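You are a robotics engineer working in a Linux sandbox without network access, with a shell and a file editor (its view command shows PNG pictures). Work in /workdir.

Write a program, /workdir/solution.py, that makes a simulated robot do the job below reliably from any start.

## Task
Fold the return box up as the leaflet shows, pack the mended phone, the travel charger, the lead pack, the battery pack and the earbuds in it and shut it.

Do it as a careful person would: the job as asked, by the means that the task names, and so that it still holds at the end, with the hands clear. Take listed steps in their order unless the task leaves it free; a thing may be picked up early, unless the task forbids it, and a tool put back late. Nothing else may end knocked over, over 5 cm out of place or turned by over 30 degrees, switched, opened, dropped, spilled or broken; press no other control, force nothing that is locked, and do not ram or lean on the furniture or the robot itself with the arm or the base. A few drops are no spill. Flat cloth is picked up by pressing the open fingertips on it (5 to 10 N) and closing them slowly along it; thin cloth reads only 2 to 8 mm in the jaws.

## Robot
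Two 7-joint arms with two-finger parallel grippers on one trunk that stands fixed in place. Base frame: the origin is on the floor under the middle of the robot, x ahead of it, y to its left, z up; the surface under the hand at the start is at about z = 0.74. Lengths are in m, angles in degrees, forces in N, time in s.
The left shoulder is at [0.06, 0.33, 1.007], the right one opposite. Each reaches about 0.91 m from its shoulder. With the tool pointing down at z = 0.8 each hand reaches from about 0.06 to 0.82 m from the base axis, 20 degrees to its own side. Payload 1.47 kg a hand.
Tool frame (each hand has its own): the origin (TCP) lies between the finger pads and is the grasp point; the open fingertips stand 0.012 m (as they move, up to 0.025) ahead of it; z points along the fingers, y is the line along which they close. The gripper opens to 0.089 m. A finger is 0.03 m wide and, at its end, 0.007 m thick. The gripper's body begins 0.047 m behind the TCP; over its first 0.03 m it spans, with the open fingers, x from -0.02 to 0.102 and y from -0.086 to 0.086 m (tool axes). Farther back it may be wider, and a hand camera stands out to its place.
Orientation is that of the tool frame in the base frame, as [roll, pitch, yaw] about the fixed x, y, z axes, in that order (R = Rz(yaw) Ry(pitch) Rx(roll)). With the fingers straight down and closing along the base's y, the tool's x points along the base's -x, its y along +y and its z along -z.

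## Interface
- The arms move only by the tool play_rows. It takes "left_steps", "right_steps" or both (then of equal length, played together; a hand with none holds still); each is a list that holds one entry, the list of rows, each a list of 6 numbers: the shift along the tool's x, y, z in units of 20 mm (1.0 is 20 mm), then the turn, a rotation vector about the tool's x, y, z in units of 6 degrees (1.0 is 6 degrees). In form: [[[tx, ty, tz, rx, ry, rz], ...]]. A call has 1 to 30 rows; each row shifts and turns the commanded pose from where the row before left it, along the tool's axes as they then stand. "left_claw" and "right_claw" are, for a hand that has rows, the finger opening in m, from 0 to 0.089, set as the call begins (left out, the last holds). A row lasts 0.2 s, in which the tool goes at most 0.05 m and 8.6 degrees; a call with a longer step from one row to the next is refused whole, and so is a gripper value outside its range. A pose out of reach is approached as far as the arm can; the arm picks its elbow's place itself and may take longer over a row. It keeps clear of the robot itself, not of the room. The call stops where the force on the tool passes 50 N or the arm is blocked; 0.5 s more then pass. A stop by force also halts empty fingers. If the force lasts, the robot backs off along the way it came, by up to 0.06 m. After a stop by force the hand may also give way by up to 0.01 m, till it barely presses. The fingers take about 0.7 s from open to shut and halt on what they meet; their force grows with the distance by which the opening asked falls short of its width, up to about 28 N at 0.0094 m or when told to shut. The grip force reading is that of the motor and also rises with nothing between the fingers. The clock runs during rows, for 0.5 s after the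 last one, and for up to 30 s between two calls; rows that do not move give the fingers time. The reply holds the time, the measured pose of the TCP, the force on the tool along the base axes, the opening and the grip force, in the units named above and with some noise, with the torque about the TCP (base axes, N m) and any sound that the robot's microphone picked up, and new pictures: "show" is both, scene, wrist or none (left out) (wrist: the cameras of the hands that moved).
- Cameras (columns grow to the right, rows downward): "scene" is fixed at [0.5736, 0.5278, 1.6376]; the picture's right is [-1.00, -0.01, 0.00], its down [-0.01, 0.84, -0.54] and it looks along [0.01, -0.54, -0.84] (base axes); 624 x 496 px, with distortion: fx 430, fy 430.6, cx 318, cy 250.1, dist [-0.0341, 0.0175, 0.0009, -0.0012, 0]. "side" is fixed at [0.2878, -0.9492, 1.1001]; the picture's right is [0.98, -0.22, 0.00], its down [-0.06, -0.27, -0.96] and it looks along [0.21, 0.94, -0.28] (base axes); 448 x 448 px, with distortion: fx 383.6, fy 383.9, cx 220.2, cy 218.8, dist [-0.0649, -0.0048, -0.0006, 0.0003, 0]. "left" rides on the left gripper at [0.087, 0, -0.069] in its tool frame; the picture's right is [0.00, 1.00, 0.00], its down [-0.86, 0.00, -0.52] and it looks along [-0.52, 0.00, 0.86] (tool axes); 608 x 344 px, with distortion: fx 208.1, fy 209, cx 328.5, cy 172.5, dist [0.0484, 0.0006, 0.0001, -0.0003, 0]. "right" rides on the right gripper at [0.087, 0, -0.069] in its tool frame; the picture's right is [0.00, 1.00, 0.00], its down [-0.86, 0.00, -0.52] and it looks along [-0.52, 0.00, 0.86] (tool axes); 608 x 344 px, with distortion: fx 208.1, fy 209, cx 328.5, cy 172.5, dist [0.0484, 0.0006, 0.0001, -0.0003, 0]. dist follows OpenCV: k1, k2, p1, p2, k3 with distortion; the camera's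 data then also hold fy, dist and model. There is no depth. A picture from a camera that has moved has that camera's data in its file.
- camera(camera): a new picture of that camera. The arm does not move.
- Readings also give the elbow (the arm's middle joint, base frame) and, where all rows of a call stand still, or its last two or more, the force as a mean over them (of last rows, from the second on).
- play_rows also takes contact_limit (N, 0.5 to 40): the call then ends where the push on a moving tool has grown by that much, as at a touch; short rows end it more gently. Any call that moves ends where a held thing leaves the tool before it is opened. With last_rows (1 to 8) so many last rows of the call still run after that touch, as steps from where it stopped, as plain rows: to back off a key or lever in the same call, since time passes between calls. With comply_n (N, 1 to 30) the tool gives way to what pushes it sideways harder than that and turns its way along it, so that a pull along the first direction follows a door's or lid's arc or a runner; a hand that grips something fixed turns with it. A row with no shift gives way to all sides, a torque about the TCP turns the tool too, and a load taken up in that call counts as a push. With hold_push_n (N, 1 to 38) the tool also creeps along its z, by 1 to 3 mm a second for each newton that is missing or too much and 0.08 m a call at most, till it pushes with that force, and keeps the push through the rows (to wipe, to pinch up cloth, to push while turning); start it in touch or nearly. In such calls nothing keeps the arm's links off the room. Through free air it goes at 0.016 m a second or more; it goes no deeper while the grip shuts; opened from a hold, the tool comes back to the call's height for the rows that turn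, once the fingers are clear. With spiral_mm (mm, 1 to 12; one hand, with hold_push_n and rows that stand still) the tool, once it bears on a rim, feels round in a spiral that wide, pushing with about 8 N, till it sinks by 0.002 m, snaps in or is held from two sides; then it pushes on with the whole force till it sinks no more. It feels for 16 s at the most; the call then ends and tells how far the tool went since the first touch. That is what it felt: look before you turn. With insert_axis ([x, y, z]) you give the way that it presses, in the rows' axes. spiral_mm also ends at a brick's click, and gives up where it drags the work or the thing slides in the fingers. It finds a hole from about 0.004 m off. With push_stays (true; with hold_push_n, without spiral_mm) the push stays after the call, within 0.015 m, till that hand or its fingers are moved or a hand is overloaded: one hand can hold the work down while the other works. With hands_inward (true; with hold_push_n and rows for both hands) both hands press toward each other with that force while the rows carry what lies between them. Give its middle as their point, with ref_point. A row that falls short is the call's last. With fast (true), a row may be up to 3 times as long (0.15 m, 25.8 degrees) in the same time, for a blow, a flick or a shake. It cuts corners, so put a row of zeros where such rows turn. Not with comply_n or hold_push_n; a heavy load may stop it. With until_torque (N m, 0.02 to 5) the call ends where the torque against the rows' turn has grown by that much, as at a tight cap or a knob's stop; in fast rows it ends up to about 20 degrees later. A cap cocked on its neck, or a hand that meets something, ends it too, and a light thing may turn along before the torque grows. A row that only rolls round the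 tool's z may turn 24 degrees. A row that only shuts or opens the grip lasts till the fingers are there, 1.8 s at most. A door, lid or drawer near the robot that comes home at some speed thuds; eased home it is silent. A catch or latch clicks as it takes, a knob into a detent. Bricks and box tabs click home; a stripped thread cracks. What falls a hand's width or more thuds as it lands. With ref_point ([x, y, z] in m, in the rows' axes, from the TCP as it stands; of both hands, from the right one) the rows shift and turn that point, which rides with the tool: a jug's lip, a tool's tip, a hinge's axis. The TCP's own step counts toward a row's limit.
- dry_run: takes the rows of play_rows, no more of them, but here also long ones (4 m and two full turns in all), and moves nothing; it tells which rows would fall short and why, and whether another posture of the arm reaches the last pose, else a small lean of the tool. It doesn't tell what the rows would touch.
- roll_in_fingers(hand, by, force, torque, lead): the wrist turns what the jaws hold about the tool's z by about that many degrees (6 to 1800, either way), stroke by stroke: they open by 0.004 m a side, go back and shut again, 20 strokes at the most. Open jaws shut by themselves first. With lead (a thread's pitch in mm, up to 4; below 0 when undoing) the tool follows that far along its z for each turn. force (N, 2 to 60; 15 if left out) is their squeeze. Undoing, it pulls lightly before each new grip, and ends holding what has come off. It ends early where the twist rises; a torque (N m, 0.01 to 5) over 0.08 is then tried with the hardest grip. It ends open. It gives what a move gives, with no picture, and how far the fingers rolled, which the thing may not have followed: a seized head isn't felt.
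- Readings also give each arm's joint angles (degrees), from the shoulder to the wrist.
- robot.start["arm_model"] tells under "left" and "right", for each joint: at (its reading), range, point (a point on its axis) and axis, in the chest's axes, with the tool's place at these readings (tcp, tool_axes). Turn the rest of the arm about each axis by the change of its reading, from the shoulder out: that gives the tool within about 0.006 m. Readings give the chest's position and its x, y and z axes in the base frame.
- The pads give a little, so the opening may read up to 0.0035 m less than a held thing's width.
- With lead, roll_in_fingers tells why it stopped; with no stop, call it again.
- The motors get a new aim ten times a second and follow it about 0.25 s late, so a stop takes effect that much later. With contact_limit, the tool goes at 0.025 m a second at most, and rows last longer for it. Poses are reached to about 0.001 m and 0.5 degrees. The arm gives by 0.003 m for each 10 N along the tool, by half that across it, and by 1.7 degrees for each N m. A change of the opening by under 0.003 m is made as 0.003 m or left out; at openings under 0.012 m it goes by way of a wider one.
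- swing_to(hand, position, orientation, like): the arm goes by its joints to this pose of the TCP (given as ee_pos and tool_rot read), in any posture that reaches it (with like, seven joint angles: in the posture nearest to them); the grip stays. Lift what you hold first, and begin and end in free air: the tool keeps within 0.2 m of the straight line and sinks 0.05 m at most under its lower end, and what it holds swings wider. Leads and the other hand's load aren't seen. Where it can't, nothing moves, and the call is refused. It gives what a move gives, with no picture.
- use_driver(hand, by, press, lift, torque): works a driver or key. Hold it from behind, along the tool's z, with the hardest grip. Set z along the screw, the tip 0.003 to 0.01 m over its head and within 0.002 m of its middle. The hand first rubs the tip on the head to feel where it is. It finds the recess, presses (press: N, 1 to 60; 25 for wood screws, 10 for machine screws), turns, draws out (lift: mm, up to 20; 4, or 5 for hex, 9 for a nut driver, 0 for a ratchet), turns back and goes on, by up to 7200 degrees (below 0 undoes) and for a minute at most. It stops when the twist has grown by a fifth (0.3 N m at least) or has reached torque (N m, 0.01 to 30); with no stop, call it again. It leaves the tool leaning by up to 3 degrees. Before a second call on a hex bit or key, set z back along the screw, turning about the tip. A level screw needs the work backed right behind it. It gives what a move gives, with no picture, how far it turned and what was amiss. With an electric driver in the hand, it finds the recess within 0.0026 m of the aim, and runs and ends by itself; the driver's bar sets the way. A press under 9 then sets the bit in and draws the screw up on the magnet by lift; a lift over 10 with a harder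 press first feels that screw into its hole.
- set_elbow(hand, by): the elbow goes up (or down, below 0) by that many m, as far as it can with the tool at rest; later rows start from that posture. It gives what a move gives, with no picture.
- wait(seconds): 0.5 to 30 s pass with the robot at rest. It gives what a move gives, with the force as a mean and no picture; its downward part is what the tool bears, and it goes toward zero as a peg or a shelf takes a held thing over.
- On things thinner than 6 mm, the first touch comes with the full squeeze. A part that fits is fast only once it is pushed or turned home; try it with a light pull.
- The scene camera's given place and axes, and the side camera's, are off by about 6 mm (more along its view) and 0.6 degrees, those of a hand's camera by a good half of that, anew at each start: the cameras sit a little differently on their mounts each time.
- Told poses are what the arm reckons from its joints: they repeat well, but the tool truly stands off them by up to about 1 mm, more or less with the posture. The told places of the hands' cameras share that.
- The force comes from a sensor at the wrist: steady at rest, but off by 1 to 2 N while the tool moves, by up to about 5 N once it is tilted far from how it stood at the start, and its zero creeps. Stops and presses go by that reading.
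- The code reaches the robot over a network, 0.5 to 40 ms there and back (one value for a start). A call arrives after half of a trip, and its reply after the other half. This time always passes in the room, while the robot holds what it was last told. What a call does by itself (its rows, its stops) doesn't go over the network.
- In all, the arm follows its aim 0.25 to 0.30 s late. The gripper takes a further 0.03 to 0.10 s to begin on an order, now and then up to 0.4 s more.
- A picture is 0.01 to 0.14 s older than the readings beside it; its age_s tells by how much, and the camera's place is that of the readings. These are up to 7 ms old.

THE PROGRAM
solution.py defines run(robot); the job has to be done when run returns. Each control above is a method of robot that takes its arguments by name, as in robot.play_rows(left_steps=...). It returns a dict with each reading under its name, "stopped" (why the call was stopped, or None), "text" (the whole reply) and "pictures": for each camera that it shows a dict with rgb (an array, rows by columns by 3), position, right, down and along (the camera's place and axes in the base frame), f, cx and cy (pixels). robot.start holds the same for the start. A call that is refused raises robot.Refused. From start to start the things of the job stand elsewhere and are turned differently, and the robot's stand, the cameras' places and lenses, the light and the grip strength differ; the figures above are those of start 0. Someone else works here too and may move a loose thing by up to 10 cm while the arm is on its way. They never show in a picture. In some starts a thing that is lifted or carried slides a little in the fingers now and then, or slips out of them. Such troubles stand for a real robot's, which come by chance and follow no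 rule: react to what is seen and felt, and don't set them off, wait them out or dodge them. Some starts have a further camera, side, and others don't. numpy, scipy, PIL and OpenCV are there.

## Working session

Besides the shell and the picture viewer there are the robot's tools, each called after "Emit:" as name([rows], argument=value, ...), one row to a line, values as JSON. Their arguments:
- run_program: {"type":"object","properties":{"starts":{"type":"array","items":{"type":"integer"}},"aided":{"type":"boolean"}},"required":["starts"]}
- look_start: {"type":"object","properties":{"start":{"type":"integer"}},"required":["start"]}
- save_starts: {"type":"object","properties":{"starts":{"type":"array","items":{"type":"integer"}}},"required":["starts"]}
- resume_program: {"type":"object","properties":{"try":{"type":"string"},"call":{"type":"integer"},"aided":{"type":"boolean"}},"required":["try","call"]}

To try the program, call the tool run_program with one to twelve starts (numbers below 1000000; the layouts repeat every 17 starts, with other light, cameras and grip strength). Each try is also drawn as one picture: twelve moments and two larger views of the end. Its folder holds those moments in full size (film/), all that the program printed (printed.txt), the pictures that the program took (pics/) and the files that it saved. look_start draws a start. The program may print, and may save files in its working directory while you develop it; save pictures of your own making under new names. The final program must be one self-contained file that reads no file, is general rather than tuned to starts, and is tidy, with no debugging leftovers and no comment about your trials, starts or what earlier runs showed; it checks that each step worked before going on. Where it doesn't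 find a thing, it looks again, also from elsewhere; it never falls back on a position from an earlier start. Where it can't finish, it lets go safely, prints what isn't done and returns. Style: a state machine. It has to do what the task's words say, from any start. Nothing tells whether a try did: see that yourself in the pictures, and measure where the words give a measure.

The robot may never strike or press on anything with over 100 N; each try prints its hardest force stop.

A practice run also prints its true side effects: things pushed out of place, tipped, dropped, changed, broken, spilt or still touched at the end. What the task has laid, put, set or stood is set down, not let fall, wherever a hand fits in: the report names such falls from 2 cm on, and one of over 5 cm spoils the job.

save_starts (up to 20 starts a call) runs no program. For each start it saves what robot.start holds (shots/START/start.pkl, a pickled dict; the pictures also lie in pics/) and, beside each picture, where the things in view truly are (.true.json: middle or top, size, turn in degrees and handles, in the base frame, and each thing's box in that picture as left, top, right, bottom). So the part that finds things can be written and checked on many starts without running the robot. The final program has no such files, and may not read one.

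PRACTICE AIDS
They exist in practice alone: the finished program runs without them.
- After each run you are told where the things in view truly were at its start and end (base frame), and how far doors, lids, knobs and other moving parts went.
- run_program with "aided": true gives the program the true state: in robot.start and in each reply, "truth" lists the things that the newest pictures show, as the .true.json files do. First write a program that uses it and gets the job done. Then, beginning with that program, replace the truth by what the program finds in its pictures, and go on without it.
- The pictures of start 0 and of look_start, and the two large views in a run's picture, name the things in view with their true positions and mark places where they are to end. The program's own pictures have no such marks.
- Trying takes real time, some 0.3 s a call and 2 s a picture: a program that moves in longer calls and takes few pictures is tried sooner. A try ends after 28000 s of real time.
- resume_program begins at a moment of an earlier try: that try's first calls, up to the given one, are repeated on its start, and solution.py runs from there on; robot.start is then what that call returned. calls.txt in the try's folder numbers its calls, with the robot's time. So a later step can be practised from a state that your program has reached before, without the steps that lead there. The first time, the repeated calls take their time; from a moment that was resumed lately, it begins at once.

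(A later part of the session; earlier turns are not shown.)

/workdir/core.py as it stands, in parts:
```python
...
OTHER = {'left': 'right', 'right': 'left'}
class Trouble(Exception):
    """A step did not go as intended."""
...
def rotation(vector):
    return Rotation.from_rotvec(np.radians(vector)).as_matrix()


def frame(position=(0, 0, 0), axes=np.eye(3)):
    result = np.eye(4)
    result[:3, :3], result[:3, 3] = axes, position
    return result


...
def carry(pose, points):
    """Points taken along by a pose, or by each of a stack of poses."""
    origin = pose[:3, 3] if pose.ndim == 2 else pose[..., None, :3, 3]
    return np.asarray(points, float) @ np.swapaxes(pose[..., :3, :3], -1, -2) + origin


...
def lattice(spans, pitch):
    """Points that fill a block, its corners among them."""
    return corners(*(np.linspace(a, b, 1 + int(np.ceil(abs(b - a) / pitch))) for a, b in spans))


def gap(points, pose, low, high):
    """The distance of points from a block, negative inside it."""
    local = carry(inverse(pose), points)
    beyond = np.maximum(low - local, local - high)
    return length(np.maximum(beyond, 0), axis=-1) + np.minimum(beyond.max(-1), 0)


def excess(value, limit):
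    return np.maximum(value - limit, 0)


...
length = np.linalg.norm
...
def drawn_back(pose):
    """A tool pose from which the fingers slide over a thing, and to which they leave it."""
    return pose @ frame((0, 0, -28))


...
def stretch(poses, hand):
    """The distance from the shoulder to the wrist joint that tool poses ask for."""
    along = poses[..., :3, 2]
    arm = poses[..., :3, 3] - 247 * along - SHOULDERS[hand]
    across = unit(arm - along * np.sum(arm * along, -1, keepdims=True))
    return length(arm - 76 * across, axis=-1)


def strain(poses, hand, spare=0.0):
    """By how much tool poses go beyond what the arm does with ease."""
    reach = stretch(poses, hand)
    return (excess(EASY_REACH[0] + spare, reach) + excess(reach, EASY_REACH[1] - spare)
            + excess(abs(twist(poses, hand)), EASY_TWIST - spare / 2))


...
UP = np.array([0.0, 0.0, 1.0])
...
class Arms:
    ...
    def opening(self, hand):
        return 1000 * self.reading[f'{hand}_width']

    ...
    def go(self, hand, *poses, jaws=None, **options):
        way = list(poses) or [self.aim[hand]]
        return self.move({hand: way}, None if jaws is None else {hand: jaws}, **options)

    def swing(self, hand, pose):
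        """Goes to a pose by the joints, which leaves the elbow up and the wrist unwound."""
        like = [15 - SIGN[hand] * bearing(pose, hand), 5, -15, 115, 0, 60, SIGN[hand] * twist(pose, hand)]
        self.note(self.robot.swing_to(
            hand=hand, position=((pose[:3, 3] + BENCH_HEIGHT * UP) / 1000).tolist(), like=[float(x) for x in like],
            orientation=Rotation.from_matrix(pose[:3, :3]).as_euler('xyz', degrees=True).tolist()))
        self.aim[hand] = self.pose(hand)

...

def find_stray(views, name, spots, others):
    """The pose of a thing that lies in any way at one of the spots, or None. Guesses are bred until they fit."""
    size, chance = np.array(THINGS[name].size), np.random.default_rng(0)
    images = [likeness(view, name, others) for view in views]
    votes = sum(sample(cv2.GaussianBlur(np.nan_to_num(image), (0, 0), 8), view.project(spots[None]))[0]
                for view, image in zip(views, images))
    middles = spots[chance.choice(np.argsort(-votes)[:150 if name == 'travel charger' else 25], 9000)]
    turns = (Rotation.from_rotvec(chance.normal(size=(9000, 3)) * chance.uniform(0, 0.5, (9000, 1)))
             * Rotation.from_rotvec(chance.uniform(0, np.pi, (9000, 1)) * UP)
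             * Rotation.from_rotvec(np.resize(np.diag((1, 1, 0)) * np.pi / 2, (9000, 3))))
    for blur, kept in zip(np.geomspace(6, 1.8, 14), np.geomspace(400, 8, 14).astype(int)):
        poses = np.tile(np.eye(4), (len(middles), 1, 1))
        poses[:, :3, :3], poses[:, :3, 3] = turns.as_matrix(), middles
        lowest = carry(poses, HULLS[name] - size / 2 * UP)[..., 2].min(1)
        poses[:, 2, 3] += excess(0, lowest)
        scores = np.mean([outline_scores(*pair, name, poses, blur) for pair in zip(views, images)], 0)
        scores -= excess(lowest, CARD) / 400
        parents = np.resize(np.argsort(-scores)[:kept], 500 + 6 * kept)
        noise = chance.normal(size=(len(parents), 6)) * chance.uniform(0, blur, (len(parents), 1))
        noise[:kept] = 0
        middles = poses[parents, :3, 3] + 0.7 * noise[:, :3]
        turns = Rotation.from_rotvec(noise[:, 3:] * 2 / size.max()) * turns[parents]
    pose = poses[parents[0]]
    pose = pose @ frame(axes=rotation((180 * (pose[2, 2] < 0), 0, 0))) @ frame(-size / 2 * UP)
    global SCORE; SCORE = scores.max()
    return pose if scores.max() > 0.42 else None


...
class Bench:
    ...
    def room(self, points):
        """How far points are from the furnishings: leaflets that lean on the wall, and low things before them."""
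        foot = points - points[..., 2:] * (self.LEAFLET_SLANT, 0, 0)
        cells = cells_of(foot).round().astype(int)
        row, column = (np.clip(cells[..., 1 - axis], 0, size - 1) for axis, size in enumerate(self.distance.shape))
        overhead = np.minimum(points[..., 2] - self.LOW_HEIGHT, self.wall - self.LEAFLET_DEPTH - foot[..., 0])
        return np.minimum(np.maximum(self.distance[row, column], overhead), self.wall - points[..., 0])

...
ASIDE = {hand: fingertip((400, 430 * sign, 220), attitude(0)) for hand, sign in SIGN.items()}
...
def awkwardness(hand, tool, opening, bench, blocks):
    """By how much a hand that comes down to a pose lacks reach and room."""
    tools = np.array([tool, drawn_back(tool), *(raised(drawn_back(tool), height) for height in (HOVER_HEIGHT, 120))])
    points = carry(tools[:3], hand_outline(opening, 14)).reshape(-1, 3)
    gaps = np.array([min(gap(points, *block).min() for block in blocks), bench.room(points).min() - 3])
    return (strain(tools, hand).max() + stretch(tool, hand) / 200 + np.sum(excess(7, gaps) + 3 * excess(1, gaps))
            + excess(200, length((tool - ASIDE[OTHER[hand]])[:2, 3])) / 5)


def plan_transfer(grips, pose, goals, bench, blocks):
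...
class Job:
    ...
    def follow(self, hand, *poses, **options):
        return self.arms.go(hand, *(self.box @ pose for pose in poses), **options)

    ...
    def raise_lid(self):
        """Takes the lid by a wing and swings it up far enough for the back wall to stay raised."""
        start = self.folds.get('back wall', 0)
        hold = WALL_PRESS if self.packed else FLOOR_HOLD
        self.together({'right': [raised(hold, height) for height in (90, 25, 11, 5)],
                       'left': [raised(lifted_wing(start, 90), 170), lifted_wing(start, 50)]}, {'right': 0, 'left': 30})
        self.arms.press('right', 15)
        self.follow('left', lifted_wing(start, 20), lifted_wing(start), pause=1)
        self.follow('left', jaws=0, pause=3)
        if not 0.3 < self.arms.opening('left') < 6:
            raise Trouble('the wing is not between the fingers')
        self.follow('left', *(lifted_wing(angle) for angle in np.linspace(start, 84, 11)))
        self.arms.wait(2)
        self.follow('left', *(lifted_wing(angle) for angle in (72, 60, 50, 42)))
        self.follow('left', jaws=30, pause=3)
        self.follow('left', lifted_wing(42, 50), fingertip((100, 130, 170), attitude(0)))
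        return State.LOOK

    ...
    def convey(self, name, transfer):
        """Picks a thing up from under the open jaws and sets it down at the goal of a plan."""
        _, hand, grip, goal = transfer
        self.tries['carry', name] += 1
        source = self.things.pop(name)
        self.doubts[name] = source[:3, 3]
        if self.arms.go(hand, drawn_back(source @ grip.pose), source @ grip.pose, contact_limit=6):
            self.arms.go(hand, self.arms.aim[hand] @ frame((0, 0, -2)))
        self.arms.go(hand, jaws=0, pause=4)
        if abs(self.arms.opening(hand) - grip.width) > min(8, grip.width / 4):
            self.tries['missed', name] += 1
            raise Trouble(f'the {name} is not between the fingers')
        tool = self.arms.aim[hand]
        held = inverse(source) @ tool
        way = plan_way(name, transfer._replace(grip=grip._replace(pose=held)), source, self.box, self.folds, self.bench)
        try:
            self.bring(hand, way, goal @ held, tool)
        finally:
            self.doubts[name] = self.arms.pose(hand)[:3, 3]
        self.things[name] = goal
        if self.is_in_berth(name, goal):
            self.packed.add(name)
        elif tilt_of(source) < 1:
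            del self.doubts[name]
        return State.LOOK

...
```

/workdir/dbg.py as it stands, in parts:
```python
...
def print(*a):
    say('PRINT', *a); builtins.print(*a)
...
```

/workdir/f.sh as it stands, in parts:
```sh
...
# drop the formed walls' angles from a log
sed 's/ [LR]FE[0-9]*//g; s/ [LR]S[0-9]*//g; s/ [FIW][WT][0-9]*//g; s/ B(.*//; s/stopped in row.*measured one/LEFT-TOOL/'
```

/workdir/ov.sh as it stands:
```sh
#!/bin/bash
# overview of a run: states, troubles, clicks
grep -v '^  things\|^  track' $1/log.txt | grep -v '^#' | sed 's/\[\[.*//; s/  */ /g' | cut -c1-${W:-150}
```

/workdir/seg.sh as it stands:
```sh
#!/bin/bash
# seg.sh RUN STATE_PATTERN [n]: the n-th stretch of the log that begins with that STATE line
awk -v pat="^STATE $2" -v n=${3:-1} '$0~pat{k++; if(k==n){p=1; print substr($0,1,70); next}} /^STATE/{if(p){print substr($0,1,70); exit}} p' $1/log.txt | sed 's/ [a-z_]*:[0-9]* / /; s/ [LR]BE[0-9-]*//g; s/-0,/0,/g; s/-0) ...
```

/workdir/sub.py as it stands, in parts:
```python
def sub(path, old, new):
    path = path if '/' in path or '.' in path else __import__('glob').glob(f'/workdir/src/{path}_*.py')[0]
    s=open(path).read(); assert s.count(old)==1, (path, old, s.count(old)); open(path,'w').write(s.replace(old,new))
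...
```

```bash
cd /workdir && cat > e1.py <<'EOF'
from sub import *
sub('d', '''    pose = poses[parents[0]]
    pose = pose @ frame(axes=rotation((180 * (pose[2, 2] < 0), 0, 0))) @ frame(-size / 2 * UP)
    global SCORE; SCORE = scores.max()
    return pose if scores.max() > 0.42 else None''',
'''    return settled(poses[parents[0]], size) if scores.max() > 0.42 else None''')
sub('d', '''def find_stray(views, name, spots, others):''',
'''def settled(middle, size):
    """A thing's pose, from that of its middle. It lies on a face unless that rises enough to rest on something."""
    axes, slopes = middle[:3, :3], middle[2, :3]
    upright = np.argmax(abs(slopes))
    if np.delete(size * abs(slopes), upright).sum() < 13:
        axes = Rotation.align_vectors([UP], [axes[:, upright] * np.sign(slopes[upright])])[0].as_matrix() @ axes
    return frame(middle[:3, 3], axes @ rotation((180 * (axes[2, 2] < -0.01), 0, 0))) @ frame(-size / 2 * UP)


def find_stray(views, name, spots, others):''')
sub('g', '''    gaps = np.array([min(gap(points, *block).min() for block in blocks), bench.room(points).min() - 3])
    return (strain(tools, hand).max() + stretch(tool, hand) / 200 + np.sum(excess(7, gaps) + 3 * excess(1, gaps))
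            + excess(200, length((tool - ASIDE[OTHER[hand]])[:2, 3])) / 5)''',
'''    gaps = np.array([min(gap(points, *block).min() for block in blocks), bench.room(points).min() - 3])
    between = carry(tool, lattice(((0, 0), (-opening / 2, opening / 2), (0, 0)), 2))
    return (strain(tools, hand).max() + stretch(tool, hand) / 200 + np.sum(excess(7, gaps) + 3 * excess(1, gaps))
            + 60 * any(gap(between, *block).min() < 0 for block in blocks)
            + excess(200, length((tool - ASIDE[OTHER[hand]])[:2, 3])) / 5)''')
sub('h', '''        if self.arms.go(hand, drawn_back(source @ grip.pose), source @ grip.pose, contact_limit=6):
            self.arms.go(hand, self.arms.aim[hand] @ frame((0, 0, -2)))
        self.arms.go(hand, jaws=0, pause=4)
''', '''        if self.arms.go(hand, drawn_back(source @ grip.pose), source @ grip.pose, contact_limit=6):
            self.arms.go(hand, self.arms.aim[hand] @ frame((0, 0, -2)))
        if length((self.arms.aim[hand] - source @ grip.pose)[:3, 3]) < 22:
            self.arms.go(hand, jaws=0, pause=4)
''')
EOF
python e1.py && python - <<'EOF'
import scipy; print(scipy.__version__)
import numpy as np
from scipy.spatial.transform import Rotation
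r=Rotation.align_vectors([[0,0,1.]],[[0.1,0.1,0.98]])[0]; print(r.as_rotvec())
r=Rotation.align_vectors([[0,0,1.]],[[0,0,1.]])[0]; print(r.as_rotvec())
EOF
cat build.sh sub.py res.py
```

```text
1.16.1
[ 0.10134122 -0.10134122  0.        ]
[0. 0. 0.]
#!/bin/bash
# usage: build.sh [extra files]; writes solution.py
cd /workdir; cat src/[a-z]_*.py "$@" > solution.py; cat src/[a-z]_*.py > core.py; python3 -m py_compile solution.py
def sub(path, old, new):
    path = path if '/' in path or '.' in path else __import__('glob').glob(f'/workdir/src/{path}_*.py')[0]
    s=open(path).read(); assert s.count(old)==1, (path, old, s.count(old)); open(path,'w').write(s.replace(old,new))
def between(path, a, b, new):
    path = __import__('glob').glob(f'/workdir/src/{path}_*.py')[0]
    s=open(path).read(); assert s.count(a)==1, (a, s.count(a)); i=s.index(a); j=s.index(b, i+1); open(path,'w').write(s[:i]+new+s[j:])
"""usage: res.py RUNDIR CALL [extra.py]: builds a solution.py that goes on from the LOOK that ended at that call"""
import sys, pickle, zlib, base64, subprocess
d,call=sys.argv[1],int(sys.argv[2])
st,blob=pickle.load(open(d+'/jobs.pkl','rb'))[call]
open('/tmp/resume.py','w').write(f'''
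import zlib, base64
BASE = {call}
def survey(self):
    d = pickle.loads(zlib.decompress(base64.b64decode({base64.b64encode(zlib.compress(blob))!r})))
    b = Bench.__new__(Bench); b.__dict__ = d.pop('bench'); names = d.pop('steps')
    self.__dict__.update(d); self.bench = b; self.steps = [t for t in STEPS if t.name in names]
    if self.unchecked: self.tries[self.step.name] -= 1
    self.unchecked = False
    return State.LOOK
Job.survey = survey
''')
subprocess.run(['./build.sh','dbg.py','/tmp/resume.py']+sys.argv[3:])
```

```bash
cd /workdir && cat > e1.py <<'EOF'
from sub import *
sub('h', '''        if length((self.arms.aim[hand] - source @ grip.pose)[:3, 3]) < 22:
            self.arms.go(hand, jaws=0, pause=4)
        if abs(self.arms.opening(hand) - grip.width) > min(8, grip.width / 4):
''', '''        is_down = length((self.arms.aim[hand] - source @ grip.pose)[:3, 3]) < 22
        if not is_down or abs(self.arms.squeeze(hand) - grip.width) > min(8, grip.width / 4):
''')
sub('b', '''    def swing(self, hand, pose):''', '''    def squeeze(self, hand):
        """Shuts the jaws and returns the width at which they halt."""
        self.go(hand, jaws=0, pause=4)
        return self.opening(hand)

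    def swing(self, hand, pose):''')
sub('h', '''        self.follow('left', jaws=0, pause=3)
        if not 0.3 < self.arms.opening('left') < 6:
            raise Trouble('the wing is not''', '''        if not 0.3 < self.arms.squeeze('left') < 6:
            raise Trouble('the wing is not''')
sub('h', '''        self.follow('left', jaws=0, pause=3)
        if not 0.3 < self.arms.opening('left') < 6:
            raise Trouble('the side is not''', '''        if not 0.3 < self.arms.squeeze('left') < 6:
            raise Trouble('the side is not''')
EOF
python e1.py && ./build.sh dbg.py
```

```text
(no output)
```

Emit:
run_program(starts=[114,115,116,117,118,102], aided=true)

```text
start 114: the program ran to its end; ended at 993 s after 715 calls; force stops 0; side effects: none; picture: runs/057_start114/film.png
truly, at the start (base frame, m): return box middle [0.5, -0.079, 0.741], turned -66.0 degrees; mended phone middle [0.346, 0.232, 0.748], turned -146.0 degrees; return box inside top [0.501, -0.078, 0.743], turned -66.0 degrees; travel charger middle [0.477, 0.174, 0.751], turned -47.0 degrees; lead pack middle [0.396, -0.298, 0.75], turned -71.0 degrees; battery pack middle [0.503, -0.305, 0.748], turned -90.0 degrees; earbuds middle [0.517, -0.407, 0.751], turned 116.0 degrees; return box left side middle [0.444, 0.044, 0.741], turned to 0.0 degrees (shut 90.0, open 0.0); return box left front ear middle [0.365, 0.008, 0.741], turned to -0.0 degrees (shut 90.0, open 0.0); return box left back ear middle [0.522, 0.079, 0.741], turned to 0.0 degrees (shut 90.0, open 0.0); return box right front ear middle [0.476, -0.238, 0.741], turned to -0.0 degrees (shut 90.0, open 0.0); return box inner wall middle [0.374, -0.136, 0.741], turned to -0.0 degrees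 (shut 90.0, open 0.0); return box wall top middle [0.398, -0.125, 0.741], turned to -0.0 degrees (shut 90.0, open 0.0); return box front wall middle [0.422, -0.114, 0.741], turned to -0.0 degrees (shut 90.0, open 0.0); return box left lid wing middle [0.602, 0.103, 0.741], turned to 0.0 degrees (shut 90.0, open 0.0); return box right side middle [0.556, -0.202, 0.741], turned to 0.0 degrees (shut 90.0, open 0.0)
truly, at the end (base frame, m): return box middle [0.393, 0.018, 0.741], turned -85.0 degrees; mended phone middle [0.425, 0.023, 0.751], turned -176.0 degrees; return box inside top [0.395, 0.018, 0.743], turned -85.0 degrees; travel charger middle [0.381, 0.025, 0.754], turned -74.0 degrees; lead pack middle [0.396, -0.298, 0.75], turned -71.0 degrees; battery pack middle [0.503, -0.305, 0.748], turned -90.0 degrees; earbuds middle [0.517, -0.407, 0.751], turned 116.0 degrees; power bank lid middle [0.44, 0.375, 0.751], turned -90.0 degrees; power bank sleeve middle [0.53, 0.375, 0.781], turned -90.0 degrees; shallow cell frame middle [0.353, 0.375, 0.746], turned -90.0 degrees; return box left lid wing middle [0.522, 0.136, 0.817], turned to 89.8 degrees (shut 90.0, open 0.0); return box left side middle [0.385, 0.13, 0.765], turned to 88.7 degrees (shut 90.0, open 0.0); return box left back ear middle [0.448, 0.109, 0.766], turned to 83.1 degrees (shut 90.0, open 0.0); return box right side middle [0.402, -0.093, 0.765], turned to 88.7 degrees (shut 90.0, open 0.0); return box left front ear middle [0.329, 0.096, 0.766], turned to 89.9 degrees (shut 90.0, open 0.0); return box right lid wing middle [0.539, -0.076, 0.817], turned to 96.3 degrees (shut 90.0, open 0.0)
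truly, parts that move: return box left side turns from 90 (shut) to 0 (open) degrees: 0 at the start, 0 to 149 on the way, 88.7 at the end; return box left front ear turns from 90 (shut) to 0 (open) degrees: -0 at the start, -38.1 to 152.1 on the way, 89.9 at the end; return box left back ear turns from 90 (shut) to 0 (open) degrees: 0 at the start, -38.1 to 139.7 on the way, 83.1 at the end; return box right front ear turns from 90 (shut) to 0 (open) degrees: -0 at the start, -41.1 to 148.1 on the way, 89.9 at the end; return box inner wall turns from 90 (shut) to 0 (open) degrees: -0 at the start, -1.2 to 109.8 on the way, 97.8 at the end; return box wall top turns from 90 (shut) to 0 (open) degrees: -0 at the start, -0.7 to 90.4 on the way, 81.3 at the end; return box front wall turns from 90 (shut) to 0 (open) degrees: -0 at the start, -0.2 to 90.7 on the way, 89.5 at the end; return box left lid wing turns from 90 (shut) to 0 (open) degrees: 0 at the start, 0 to 158.3 on the way, 89.8 at the end
RETRIEVE (packing): the travel charger is not between the fingers
PACK (packing): the travel charger is not in sight
PACK (packing): the travel charger is not in sight
PACK (packing): the travel charger is not in sight
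PACK (packing): the travel charger is not in sight
PACK (packing): the travel charger is not in sight
PACK (packing): the travel charger is not in sight
PACK (packing): the travel charger is not in sight
PACK (packing): the travel charger is not in sight
PACK (packing): the travel charger is not in sight
PACK (packing): the travel charger is not in sight
PACK (packing): the travel charger is not in sight
PACK (packing): the travel charger is not in sight
PACK (packing): the travel charger is not in sight
PACK (packing): the travel charger is not in sight
Not done: packing, keeping the lid raised, shutting the lid

start 115: the program ran to its end; ended at 447 s after 251 calls; force stops 0; side effects: none; picture: runs/057_start115/film.png
truly, at the start (base frame, m): return box middle [0.431, 0.002, 0.741], turned -101.0 degrees; mended phone middle [0.443, 0.259, 0.748], turned 40.0 degrees; return box inside top [0.432, 0.002, 0.743], turned -101.0 degrees; travel charger middle [0.646, 0.231, 0.751], turned 168.0 degrees; lead pack middle [0.543, -0.28, 0.75], turned -176.0 degrees; battery pack middle [0.404, -0.321, 0.748], turned -42.0 degrees; earbuds middle [0.478, -0.21, 0.751], turned -35.0 degrees; return box leaflet middle [0.707, -0.404, 0.873], turned -94.0 degrees; return box right back ear middle [0.489, -0.146, 0.741], turned to 0.0 degrees (shut 90.0, open 0.0); return box right lid wing middle [0.573, -0.151, 0.741], turned to 0.0 degrees (shut 90.0, open 0.0); return box left front ear middle [0.37, 0.151, 0.741], turned to -0.0 degrees (shut 90.0, open 0.0); return box right side middle [0.406, -0.131, 0.741], turned to 0.0 degrees (shut 90.0, open 0.0); return box left side middle [0.456, 0.135, 0.741], turned to 0.0 degrees (shut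 90.0, open 0.0); return box front wall middle [0.347, 0.018, 0.741], turned to -0.0 degrees (shut 90.0, open 0.0); return box wall top middle [0.32, 0.023, 0.741], turned to -0.0 degrees (shut 90.0, open 0.0); return box inner wall middle [0.294, 0.028, 0.741], turned to -0.0 degrees (shut 90.0, open 0.0)
truly, at the end (base frame, m): return box middle [0.394, 0.02, 0.742], turned -90.0 degrees; mended phone middle [0.443, 0.259, 0.748], turned 40.0 degrees; return box inside top [0.396, 0.02, 0.743], turned -90.0 degrees; travel charger middle [0.646, 0.231, 0.751], turned 168.0 degrees; lead pack middle [0.543, -0.28, 0.75], turned -176.0 degrees; battery pack middle [0.404, -0.321, 0.748], turned -42.0 degrees; earbuds middle [0.478, -0.21, 0.751], turned -35.0 degrees; shallow cell frame middle [0.403, 0.425, 0.746], turned -90.0 degrees; return box left side middle [0.394, 0.134, 0.765], turned to 85.6 degrees (shut 90.0, open 0.0); power bank lid middle [0.49, 0.425, 0.751], turned -90.0 degrees; return box left back ear middle [0.457, 0.108, 0.767], turned to 80.6 degrees (shut 90.0, open 0.0); power bank sleeve middle [0.58, 0.425, 0.781], turned -90.0 degrees; return box left front ear middle [0.333, 0.105, 0.767], turned to 85.0 degrees (shut 90.0, open 0.0); return box right side middle [0.394, -0.093, 0.765], turned to 85.4 degrees (shut 90.0, open 0.0); return box right back ear middle [0.456, -0.067, 0.767], turned to 82.5 degrees (shut 90.0, open 0.0); return box right front ear middle [0.335, -0.064, 0.767], turned to 87.7 degrees (shut 90.0, open 0.0)
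truly, parts that move: return box right back ear turns from 90 (shut) to 0 (open) degrees: 0 at the start, -27.9 to 144 on the way, 82.5 at the end; return box right lid wing turns from 90 (shut) to 0 (open) degrees: 0 at the start, 0 to 0.1 on the way, 0.1 at the end; return box left front ear turns from 90 (shut) to 0 (open) degrees: -0 at the start, -32.4 to 148.1 on the way, 85 at the end; return box right side turns from 90 (shut) to 0 (open) degrees: 0 at the start, 0 to 146.6 on the way, 85.4 at the end; return box left side turns from 90 (shut) to 0 (open) degrees: 0 at the start, 0 to 147.7 on the way, 85.6 at the end; return box front wall turns from 90 (shut) to 0 (open) degrees: -0 at the start, -0.1 to 91.1 on the way, 51.8 at the end; return box wall top turns from 90 (shut) to 0 (open) degrees: -0 at the start, -0.8 to 56.3 on the way, 27.1 at the end; return box inner wall turns from 90 (shut) to 0 (open) degrees: -0 at the start, -1.4 to 85.5 on the way, 41.3 at the end
FRONT_WALL (front wall): the inner wall does not close up
FRONT_WALL (front wall): the arm was held up: stopped in row 2 (left hand): the arm was blocked (arm near the robot's body); the commanded pose is now the measured one
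FRONT_WALL (front wall): the arm was held up: stopped in row 3 (left hand): the arm was blocked (arm near the robot's body); the commanded pose is now the measured one
FRONT_WALL (front wall): the arm was held up: out of reach
FRONT_WALL (front wall): the inner wall does not close up
FRONT_WALL (front wall): the inner wall does not close up
Not done: front wall, left wing, right wing, flap, raising the lid, packing, keeping the lid raised, shutting the lid

start 116: the program ran to its end; ended at 646 s after 366 calls; force stops 0; side effects: none; picture: runs/057_start116/film.png
truly, at the start (base frame, m): return box middle [0.473, -0.032, 0.741], turned -57.0 degrees; mended phone middle [0.35, 0.234, 0.748], turned 178.0 degrees; return box inside top [0.475, -0.031, 0.743], turned -57.0 degrees; travel charger middle [0.424, 0.195, 0.751], turned 39.0 degrees; lead pack middle [0.348, -0.247, 0.75], turned -68.0 degrees; battery pack middle [0.441, -0.399, 0.748], turned 143.0 degrees; earbuds middle [0.474, -0.264, 0.751], turned 84.0 degrees; return box left back ear middle [0.471, 0.128, 0.741], turned to 0.0 degrees (shut 90.0, open 0.0); return box left side middle [0.399, 0.082, 0.741], turned to 0.0 degrees (shut 90.0, open 0.0); return box left lid wing middle [0.546, 0.164, 0.741], turned to 0.0 degrees (shut 90.0, open 0.0); return box back wall middle [0.545, 0.015, 0.741], turned to -0.0 degrees (shut 90.0, open 0.0); return box left front ear middle [0.326, 0.034, 0.741], turned to -0.0 degrees (shut 90.0, open 0.0); return box lid middle [0.612, 0.058, 0.741], turned to -0.0 degrees (shut 90.0, open 0.0); return box right front ear middle [0.474, -0.193, 0.741], turned to -0.0 degrees (shut 90.0, open 0.0); return box front wall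 middle [0.402, -0.078, 0.741], turned to -0.0 degrees (shut 90.0, open 0.0); return box wall top middle [0.379, -0.093, 0.741], turned to -0.0 degrees (shut 90.0, open 0.0)
truly, at the end (base frame, m): return box middle [0.393, 0.019, 0.741], turned -90.0 degrees; mended phone middle [0.424, 0.018, 0.751], turned 179.0 degrees; return box inside top [0.395, 0.019, 0.743], turned -90.0 degrees; travel charger middle [0.37, 0.052, 0.754], turned 90.0 degrees; lead pack middle [0.397, -0.06, 0.753], turned 179.0 degrees; battery pack middle [0.398, 0.098, 0.751], turned 0.0 degrees; earbuds middle [0.372, -0.012, 0.754], turned 89.0 degrees; power bank lid middle [0.44, 0.425, 0.751], turned -90.0 degrees; power bank sleeve middle [0.53, 0.425, 0.781], turned -90.0 degrees; shallow cell frame middle [0.353, 0.425, 0.746], turned -90.0 degrees; return box left lid wing middle [0.397, 0.126, 0.771], turned to 89.9 degrees (shut 90.0, open 0.0); return box left side middle [0.394, 0.131, 0.765], turned to 89.1 degrees (shut 90.0, open 0.0); return box left back ear middle [0.452, 0.104, 0.765], turned to 89.5 degrees (shut 90.0, open 0.0); return box right side middle [0.392, -0.093, 0.765], turned to 89.1 degrees (shut 90.0, open 0.0); return box right lid wing middle [0.395, -0.086, 0.771], turned to 95.8 degrees (shut 90.0, open 0.0); return box left front ear middle [0.335, 0.102, 0.765], turned to 89.6 degrees (shut 90.0, open 0.0)
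truly, parts that move: return box left back ear turns from 90 (shut) to 0 (open) degrees: 0 at the start, -33.5 to 142.7 on the way, 89.5 at the end; return box left side turns from 90 (shut) to 0 (open) degrees: 0 at the start, 0 to 147.9 on the way, 89.1 at the end; return box left lid wing turns from 90 (shut) to 0 (open) degrees: 0 at the start, 0 to 158.3 on the way, 89.9 at the end; return box back wall turns from 90 (shut) to 0 (open) degrees: -0 at the start, -0.4 to 90.5 on the way, 88.5 at the end; return box left front ear turns from 90 (shut) to 0 (open) degrees: -0 at the start, -33.6 to 150.1 on the way, 89.6 at the end; return box lid turns from 90 (shut) to 0 (open) degrees: -0 at the start, -0.1 to 91.3 on the way, 91.3 at the end; return box right front ear turns from 90 (shut) to 0 (open) degrees: -0 at the start, -34.6 to 150.2 on the way, 89.6 at the end; return box front wall turns from 90 (shut) to 0 (open) degrees: -0 at the start, -0.1 to 90.6 on the way, 89.5 at the end

start 117: the program ran to its end; ended at 621 s after 350 calls; force stops 0; side effects: none; picture: runs/057_start117/film.png
truly, at the start (base frame, m): return box middle [0.513, 0.022, 0.741], turned -104.0 degrees; mended phone middle [0.46, 0.274, 0.748], turned 76.0 degrees; return box inside top [0.515, 0.021, 0.743], turned -104.0 degrees; travel charger middle [0.59, 0.218, 0.751], turned 82.0 degrees; lead pack middle [0.48, -0.278, 0.75], turned -96.0 degrees; battery pack middle [0.609, -0.32, 0.748], turned -118.0 degrees; earbuds middle [0.558, -0.21, 0.751], turned 178.0 degrees; return box left front ear middle [0.462, 0.174, 0.741], turned to -0.0 degrees (shut 90.0, open 0.0); return box left side middle [0.547, 0.153, 0.741], turned to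 0.0 degrees (shut 90.0, open 0.0); return box wall top middle [0.405, 0.05, 0.741], turned to -0.0 degrees (shut 90.0, open 0.0); return box front wall middle [0.431, 0.043, 0.741], turned to -0.0 degrees (shut 90.0, open 0.0); return box inner wall middle [0.379, 0.056, 0.741], turned to -0.0 degrees (shut 90.0, open 0.0); return box left back ear middle [0.629, 0.131, 0.741], turned to 0.0 degrees (shut 90.0, open 0.0); return box right side middle [0.48, -0.109, 0.741], turned to 0.0 degrees (shut 90.0, open 0.0); return box right back ear middle [0.562, -0.13, 0.741], turned to 0.0 degrees (shut 90.0, open 0.0); shallow cell frame middle [0.453, 0.425, 0.746], turned -90.0 degrees
truly, at the end (base frame, m): return box middle [0.445, 0.039, 0.741], turned -74.0 degrees; mended phone middle [0.475, 0.049, 0.751], turned 16.0 degrees; return box inside top [0.447, 0.039, 0.743], turned -74.0 degrees; travel charger middle [0.418, 0.064, 0.754], turned 106.0 degrees; lead pack middle [0.472, -0.035, 0.753], turned -165.0 degrees; battery pack middle [0.428, 0.115, 0.751], turned -164.0 degrees; earbuds middle [0.436, 0.004, 0.754], turned -74.0 degrees; return box left lid wing middle [0.418, 0.143, 0.771], turned to 89.7 degrees (shut 90.0, open 0.0); return box left side middle [0.414, 0.146, 0.765], turned to 89.1 degrees (shut 90.0, open 0.0); shallow cell frame middle [0.453, 0.425, 0.746], turned -90.0 degrees; return box left back ear middle [0.478, 0.137, 0.765], turned to 89.5 degrees (shut 90.0, open 0.0); return box left front ear middle [0.366, 0.102, 0.765], turned to 89.6 degrees (shut 90.0, open 0.0); power bank lid middle [0.54, 0.425, 0.751], turned -90.0 degrees; return box right front ear middle [0.412, -0.057, 0.765], turned to 89.6 degrees (shut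 90.0, open 0.0); return box right side middle [0.476, -0.068, 0.765], turned to 89.1 degrees (shut 90.0, open 0.0); return box lid middle [0.451, 0.041, 0.789], turned to 91.2 degrees (shut 90.0, open 0.0)
truly, parts that move: return box left front ear turns from 90 (shut) to 0 (open) degrees: -0 at the start, -28 to 147.9 on the way, 89.6 at the end; return box left side turns from 90 (shut) to 0 (open) degrees: 0 at the start, 0 to 146.7 on the way, 89.1 at the end; return box wall top turns from 90 (shut) to 0 (open) degrees: -0 at the start, -0.5 to 98.2 on the way, 84.7 at the end; return box front wall turns from 90 (shut) to 0 (open) degrees: -0 at the start, -0.5 to 90.8 on the way, 89.5 at the end; return box inner wall turns from 90 (shut) to 0 (open) degrees: -0 at the start, -0.2 to 109.5 on the way, 95.8 at the end; return box left back ear turns from 90 (shut) to 0 (open) degrees: 0 at the start, -27.9 to 136.7 on the way, 89.5 at the end; return box right side turns from 90 (shut) to 0 (open) degrees: 0 at the start, 0 to 147.8 on the way, 89.1 at the end; return box right back ear turns from 90 (shut) to 0 (open) degrees: 0 at the start, -33 to 137.5 on the way, 89.5 at the end

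start 118: the program ran to its end; ended at 727 s after 395 calls; force stops 0; side effects: none; picture: runs/057_start118/film.png
truly, at the start (base frame, m): return box middle [0.528, -0.033, 0.741], turned -101.0 degrees; mended phone middle [0.442, 0.215, 0.748], turned -63.0 degrees; return box inside top [0.53, -0.034, 0.743], turned -101.0 degrees; travel charger middle [0.588, 0.227, 0.751], turned -91.0 degrees; lead pack middle [0.438, -0.404, 0.75], turned -4.0 degrees; battery pack middle [0.392, -0.317, 0.748], turned 5.0 degrees; earbuds middle [0.534, -0.307, 0.751], turned -161.0 degrees; return box left front ear middle [0.469, 0.116, 0.741], turned to -0.0 degrees (shut 90.0, open 0.0); return box left side middle [0.555, 0.099, 0.741], turned to 0.0 degrees (shut 90.0, open 0.0); return box wall top middle [0.418, -0.012, 0.741], turned to -0.0 degrees (shut 90.0, open 0.0); return box inner wall middle [0.392, -0.006, 0.741], turned to -0.0 degrees (shut 90.0, open 0.0); return box front wall middle [0.445, -0.017, 0.741], turned to -0.0 degrees (shut 90.0, open 0.0); return box left back ear middle [0.638, 0.082, 0.741], turned to 0.0 degrees (shut 90.0, open 0.0); power bank lid middle [0.49, 0.375, 0.751], turned -90.0 degrees; power bank sleeve middle [0.58, 0.375, 0.781], turned -90.0 degrees; shallow cell frame middle [0.403, 0.375, 0.746], turned -90.0 degrees
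truly, at the end (base frame, m): return box middle [0.426, 0.0, 0.741], turned -74.0 degrees; mended phone middle [0.455, 0.011, 0.751], turned -164.0 degrees; return box inside top [0.428, 0.001, 0.743], turned -74.0 degrees; travel charger middle [0.394, 0.027, 0.754], turned -73.0 degrees; lead pack middle [0.452, -0.077, 0.753], turned 16.0 degrees; battery pack middle [0.408, 0.075, 0.751], turned 16.0 degrees; earbuds middle [0.413, -0.034, 0.754], turned 106.0 degrees; shallow cell frame middle [0.403, 0.375, 0.746], turned -90.0 degrees; power bank lid middle [0.49, 0.375, 0.751], turned -90.0 degrees; power bank sleeve middle [0.58, 0.375, 0.781], turned -90.0 degrees; return box left lid wing middle [0.4, 0.104, 0.771], turned to 90.2 degrees (shut 90.0, open 0.0); return box left side middle [0.395, 0.108, 0.765], turned to 89.2 degrees (shut 90.0, open 0.0); return box right side middle [0.457, -0.107, 0.765], turned to 89.2 degrees (shut 90.0, open 0.0); return box right lid wing middle [0.459, -0.1, 0.771], turned to 94.9 degrees (shut 90.0, open 0.0); return box right front ear middle [0.393, -0.095, 0.765], turned to 89.6 degrees (shut 90.0, open 0.0); return box left back ear middle [0.458, 0.099, 0.765], turned to 89.4 degrees (shut 90.0, open 0.0)
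truly, parts that move: return box left front ear turns from 90 (shut) to 0 (open) degrees: -0 at the start, -26.6 to 149.4 on the way, 89.6 at the end; return box left side turns from 90 (shut) to 0 (open) degrees: 0 at the start, 0 to 145.6 on the way, 89.2 at the end; return box wall top turns from 90 (shut) to 0 (open) degrees: -0 at the start, -0 to 98.3 on the way, 89.1 at the end; return box inner wall turns from 90 (shut) to 0 (open) degrees: -0 at the start, -0 to 108.9 on the way, 90.1 at the end; return box front wall turns from 90 (shut) to 0 (open) degrees: -0 at the start, -0.1 to 90.9 on the way, 89.4 at the end; return box left back ear turns from 90 (shut) to 0 (open) degrees: 0 at the start, -26.6 to 140.7 on the way, 89.4 at the end; return box right side turns from 90 (shut) to 0 (open) degrees: 0 at the start, 0 to 147.2 on the way, 89.2 at the end; return box right front ear turns from 90 (shut) to 0 (open) degrees: -0 at the start, -30.2 to 149.1 on the way, 89.6 at the end

start 102: the program ran to its end; ended at 737 s after 415 calls; force stops 0; side effects: none; picture: runs/057_start102/film.png
truly, at the start (base frame, m): return box middle [0.567, 0.0, 0.741], turned -59.0 degrees; mended phone middle [0.384, 0.333, 0.748], turned 27.0 degrees; return box inside top [0.569, 0.001, 0.743], turned -59.0 degrees; travel charger middle [0.543, 0.266, 0.751], turned -50.0 degrees; lead pack middle [0.384, -0.193, 0.75], turned -8.0 degrees; battery pack middle [0.475, -0.32, 0.748], turned 21.0 degrees; earbuds middle [0.554, -0.256, 0.751], turned -55.0 degrees; return box leaflet middle [0.737, -0.355, 0.873], turned -90.0 degrees; return box left side middle [0.497, 0.116, 0.741], turned to 0.0 degrees (shut 90.0, open 0.0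); return box left front ear middle [0.423, 0.07, 0.741], turned to -0.0 degrees (shut 90.0, open 0.0); return box right front ear middle [0.563, -0.16, 0.741], turned to -0.0 degrees (shut 90.0, open 0.0); return box left back ear middle [0.57, 0.16, 0.741], turned to 0.0 degrees (shut 90.0, open 0.0); return box right side middle [0.638, -0.115, 0.741], turned to 0.0 degrees (shut 90.0, open 0.0); return box left lid wing middle [0.646, 0.194, 0.741], turned to 0.0 degrees (shut 90.0, open 0.0); return box front wall middle [0.495, -0.044, 0.741], turned to -0.0 degrees (shut 90.0, open 0.0); return box wall top middle [0.472, -0.058, 0.741], turned to -0.0 degrees (shut 90.0, open 0.0)
truly, at the end (base frame, m): return box middle [0.44, 0.08, 0.741], turned -81.0 degrees; mended phone middle [0.47, 0.085, 0.751], turned 9.0 degrees; return box inside top [0.442, 0.08, 0.743], turned -81.0 degrees; travel charger middle [0.413, 0.107, 0.754], turned -81.0 degrees; lead pack middle [0.457, 0.001, 0.753], turned -171.0 degrees; battery pack middle [0.433, 0.158, 0.751], turned 8.0 degrees; earbuds middle [0.424, 0.045, 0.754], turned -81.0 degrees; return box left lid wing middle [0.427, 0.186, 0.771], turned to 89.9 degrees (shut 90.0, open 0.0); return box left side middle [0.423, 0.19, 0.765], turned to 89.1 degrees (shut 90.0, open 0.0); return box left front ear middle [0.37, 0.153, 0.765], turned to 89.6 degrees (shut 90.0, open 0.0); return box left back ear middle [0.485, 0.173, 0.765], turned to 89.5 degrees (shut 90.0, open 0.0); shallow cell frame middle [0.403, 0.475, 0.746], turned -90.0 degrees; return box lid middle [0.446, 0.081, 0.789], turned to 91.1 degrees (shut 90.0, open 0.0); return box wall top middle [0.383, 0.071, 0.789], turned to 86.1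 degrees (shut 90.0, open 0.0); power bank lid middle [0.49, 0.475, 0.751], turned -90.0 degrees; return box lid flap middle [0.39, 0.072, 0.769], turned to 87.4 degrees (shut 90.0, open 0.0)
truly, parts that move: return box left side turns from 90 (shut) to 0 (open) degrees: 0 at the start, 0 to 148.8 on the way, 89.1 at the end; return box left front ear turns from 90 (shut) to 0 (open) degrees: -0 at the start, -37.4 to 149.4 on the way, 89.6 at the end; return box right front ear turns from 90 (shut) to 0 (open) degrees: -0 at the start, -29.1 to 147.4 on the way, 89.6 at the end; return box left back ear turns from 90 (shut) to 0 (open) degrees: 0 at the start, -37.3 to 139.2 on the way, 89.5 at the end; return box right side turns from 90 (shut) to 0 (open) degrees: 0 at the start, 0 to 147 on the way, 89.1 at the end; return box left lid wing turns from 90 (shut) to 0 (open) degrees: 0 at the start, 0 to 157.3 on the way, 89.9 at the end; return box front wall turns from 90 (shut) to 0 (open) degrees: -0 at the start, -0.1 to 90.6 on the way, 89.4 at the end; return box wall top turns from 90 (shut) to 0 (open) degrees: -0 at the start, -0.2 to 98.3 on the way, 86.1 at the end
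PACK (packing): the load left the fingers
```

```bash
cd /workdir; ./ov.sh runs/057_start115 | head -40; ./seg.sh runs/057_start115 FRONT_WALL 1 | sed 's/ [LR]S[0-9]*//g' | cut -c1-150
```

```text
 locate left side err [ 0.3 -0.6 0.5] {} 
STATE SIDE left side call 21 24s [431.2 1.4 -10.5] 
 locate left side err [ 0.8 -0.8 0.3] {} 
STATE SIDE right side call 48 90s [430.7 1.1 -10.7] 
 locate right side err [ 1.2 -0.9 0.1] {} 
STATE FRONT_WALL front wall call 77 157s [430. 1.9 -10.9] 
PRINT FRONT_WALL (front wall): the inner wall does not close up
 locate front wall err [ 0.6 -0.6 -0.3] {'front wall': (35, 52), 'wall top': (61, 28), 'inner wall': (100, 41)} 
STATE FRONT_WALL front wall call 133 238s [433.4 1.3 -12.3] 
PRINT FRONT_WALL (front wall): the arm was held up: stopped in row 2 (left hand): the arm was blocked (arm near the robot's body); the commanded pose 
 locate front wall err [ 0.3 -1.8 -0.1] {'front wall': (35, 52), 'wall top': (61, 28), 'inner wall': (100, 41)} 
STATE FRONT_WALL front wall call 144 260s [433.9 1.1 -12.1] 
PRINT FRONT_WALL (front wall): the arm was held up: stopped in row 3 (left hand): the arm was blocked (arm near the robot's body); the commanded pose 
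 locate front wall err [-0.3 -1.8 -0.1] {'front wall': (35, 51), 'wall top': (61, 28), 'inner wall': (100, 41)} 
STATE SLIDE front wall call 155 283s [434.4 1.3 -12.1] -> [393. 20. 0.] 
 locate front wall err [ 0. 0.2 -0.5] {'front wall': (35, 51), 'wall top': (61, 28), 'inner wall': (100, 41)} 
STATE FRONT_WALL front wall call 165 299s [393. 19.2 -0.5] 
PRINT FRONT_WALL (front wall): the arm was held up: out of reach
 locate front wall err [ 0.3 0.5 -0.5] {'front wall': (35, 51), 'wall top': (58, 28), 'inner wall': (100, 41)} 
STATE FRONT_WALL front wall call 176 323s [393.3 19.5 -0.5] 
PRINT FRONT_WALL (front wall): the inner wall does not close up
 locate front wall err [ 0.4 -1.2 -0.1] {'front wall': (35, 52), 'wall top': (61, 27), 'inner wall': (100, 41)} 
STATE FRONT_WALL front wall call 212 381s [394.4 18.8 -0.1] 
PRINT FRONT_WALL (front wall): the inner wall does not close up
 locate front wall err [ 0.6 -1.1 0.2] {'front wall': (32, 52), 'wall top': (61, 27), 'inner wall': (100, 41)} 
STATE DONE front wall call 248 442s [394.6 18.9 0.2] 
PRINT Not done: front wall, left wing, right wing, flap, raising the lid, packing, keeping the lid raised, shutting the lid
STATE FRONT_WALL front wall call 77 157s [430.    1.9 -10.9]   [[4, -8
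#78 162s L(-176,63,30.3) F(0,0,0) R(19,-51,5.4) F(0,0,0) | LFE85 RFE88 B(429,3,-11)
#79 165s R(21,-50,3.5) F(-1,-1,29) | LFE85 RFE88 B(431,4,-11)
  track front wall err [-0.  -1.3  0. ] {} 
#82 167s L(-177,63,3.1) F(0,0,0) | LFE85 RFE88 B(431,4,-11)
#83 168s L(-177,63,3.3) F(0,0,0) | LFE85 RFE88 B(431,4,-11)
#84 169s L(-177,63,0.1) F(0,0,0) | LFE85 RFE88 B(431,4,-11)
#85 170s L(-176,62,-0.9) F(0,0,0) | LFE85 RFE88 B(431,4,-11)
#86 171s L(-176,63,-1.8) F(0,0,0) | LFE85 RFE88 B(431,4,-11)
#87 173s L(-169,63,-0.4) F(-7,-1,2) | LFE85 FW1 WT-1 IW-1 RFE88 B(431,4,-11)
#88 176s L(-140,65,43.2) F(-12,6,12) | LFE85 WT28 IW30 RFE88 B(434,3,-12)
#89 178s L(-181,63,28.8) F(0,0,0) | LFE85 WT9 IW10 RFE88 B(434,3,-12)
  track front wall err [-0.3 -0.9 -0.2] {'wall top': (0, 9), 'inner wall': (0, 10)} 
#92 179s L(-182,63,2.8) F(0,0,0) | LFE85 WT9 IW10 RFE88 B(434,3,-12)
#93 181s L(-181,63,3.0) F(0,0,0) | LFE85 WT9 IW10 RFE88 B(434,3,-12)
#94 182s L(-174,63,1.0) F(-8,-1,3) | LFE85 WT8 IW10 RFE88 B(434,3,-12)
#95 183s L(-174,63,1.2) F(-6,0,2) | LFE85 WT9 IW10 RFE88 B(434,3,-12)
#96 188s L(-45,63,73.0) F(-1,1,3) | LFE89 FW84 WT33 IW25 RFE88 B(434,3,-12)
  track front wall err [ 1.6  0.6 -0.3] {'front wall': (0, 84), 'wall top': (0, 33), 'inner wall': (0, 25)} 
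#99 190s L(-30,62,49.0) F(-5,1,14) | LFE97 FW91 WT52 IW48 RFE97 B(434,3,-12)
#100 194s L(-30,61,46.8) F(-2,0,9) R(19,-51,3.4) F(2,-1,29) | LFE96 FW91 WT55 IW49 RFE96 B(434,3,-12)
#101 195s L(-31,63,59.3) F(0,0,2) | LFE92 FW90 WT44 IW37 RFE92 B(434,3,-12)
#102 196s L(-59,63,59.3) F(-1,0,2) w55.4 | LFE92 FW90 WT45 IW37 RFE92 B(434,3,-12)
#103 198s L(-48,63,52.3) F(-2,1,2) w51.5 | LFE93 FW91 WT43 IW36 RFE93 B(434,3,-12)
#104 199s L(-42,63,40.3) F(-2,0,3) w52.1 | LFE95 FW91 WT53 IW43 RFE95 B(434,3,-12)
#105 200s L(-39,63,33.8) F(-1,0,4) w56.1 | LFE96 FW91 WT56 IW49 RFE96 B(434,3,-12)
#106 201s L(-38,63,25.7) F(-2,1,7) w55.1 | LFE94 FW91 WT54 IW64 RFE94 B(434,3,-12)
#107 203s L(-43,63,15.4) F(-2,1,3) w47.2 | LFE89 FW85 WT36 IW86 RFE89 B(434,3,-12)
#108 204s L(-46,63,13.8) F(-4,0,4) w46.5 stopped in row 1 (left hand): the held thing left the tool; the commanded pose is now the measured one | LFE8
#109 205s L(-46,63,13.7) F(-10,5,20) w46.5 | LFE90 FW90 WT16 IW50 RFE90 B(434,3,-12)
#110 206s L(-47,63,13.7) F(-7,6,21) w46.5 | LFE89 FW89 WT16 IW51 RFE89 B(434,3,-12)
#111 207s L(-52,62,11.8) F(-7,4,15) w47.5 | LFE89 FW82 WT19 IW57 RFE89 B(434,3,-12)
#112 208s L(-55,62,11.0) F(-4,2,8) w47.5 | LFE88 FW79 WT19 IW60 RFE88 B(434,3,-12)
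#113 210s L(-56,63,12.7) F(-2,2,6) w46.5 | LFE88 FW78 WT19 IW59 RFE88 B(434,3,-12)
#114 211s L(-56,63,12.7) F(0,1,3) w46.5 | LFE88 FW78 WT19 IW59 RFE88 B(434,3,-12)
#115 213s L(-46,63,13.3) F(-9,4,18) w46.5 | LFE90 FW90 WT16 IW51 RFE90 B(435,3,-12)
#116 214s L(-47,63,13.2) F(-6,4,18) w46.9 | LFE89 FW88 WT16 IW51 RFE89 B(435,3,-12)
#117 216s L(-52,62,11.0) F(-6,2,13) w47.9 | LFE88 FW81 WT19 IW58 RFE88 B(435,3,-12)
#118 217s L(-56,62,10.6) F(-4,2,7) w47.5 | LFE88 FW77 WT19 IW62 RFE88 B(435,3,-12)
#119 218s L(-56,62,12.3) F(-1,1,5) w46.5 | LFE88 FW77 WT19 IW60 RFE88 B(435,3,-12)
#120 220s L(-56,62,12.3) F(1,0,-1) w46.5 | LFE88 FW77 WT19 IW60 RFE88 B(435,3,-12)
#121 221s L(-45,63,12.8) F(-8,5,16) w46.9 | LFE90 FW89 WT16 IW51 RFE90 B(435,3,-12)
#122 222s L(-47,62,12.8) F(-6,5,18) w46.9 | LFE89 FW88 WT17 IW53 RFE89 B(435,3,-12)
#123 224s L(-52,63,11.1) F(-5,3,11) w47.9 | LFE88 FW82 WT18 IW59 RFE88 B(435,3,-12)
#124 225s L(-55,62,10.8) F(-3,3,7) w47.5 | LFE88 FW78 WT19 IW62 RFE88 B(435,3,-12)
#125 226s L(-56,63,12.1) F(0,1,4) w46.5 | LFE88 FW77 WT19 IW60 RFE88 B(435,3,-12)
#126 228s L(-56,63,12.1) F(3,-1,-2) w46.9 | LFE88 FW77 WT19 IW60 RFE88 B(435,3,-12)
PRINT FRONT_WALL (front wall): the inner wall does not close up
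#127 229s L(-57,62,13.9) F(0,0,0) w54.8 | LFE86 FW65 WT28 IW48 RFE88 B(435,3,-12)
#128 231s L(-57,62,172.6) F(0,0,0) w54.8 | FW52 WT28 IW41 RFE88 B(435,3,-12)
#129 233s R(12,-54,152.4) F(0,0,0) | LFE85 FW52 WT28 IW41 RFE88 B(433,2,-12)
#130 234s L(-57,62,172.6) F(0,0,0) w54.8 R(13,-54,164.6) F(0,0,0) | LFE85 FW52 WT28 IW41 RFE88 B(433,2,-12)
#131 238s L(50,120,190.0) F(0,0,0) R(50,-119,190.7) F(0,1,0) | LFE85 IW41 RFE88 B(433,2,-12)
  locate front wall err [ 0.6 -0.6 -0.3] {'front wall': (35, 52), 'wall top': (61, 28), 'inner wall': (100, 41)} 
  things {'mend': '2,1', 'trav': '2,0', 'earb': '1,0', 'lead': '1,0', 'batt': '0,0'}
STATE FRONT_WALL front wall call 133 238s [433.4   1.3 -12.3]   [[-17,
```

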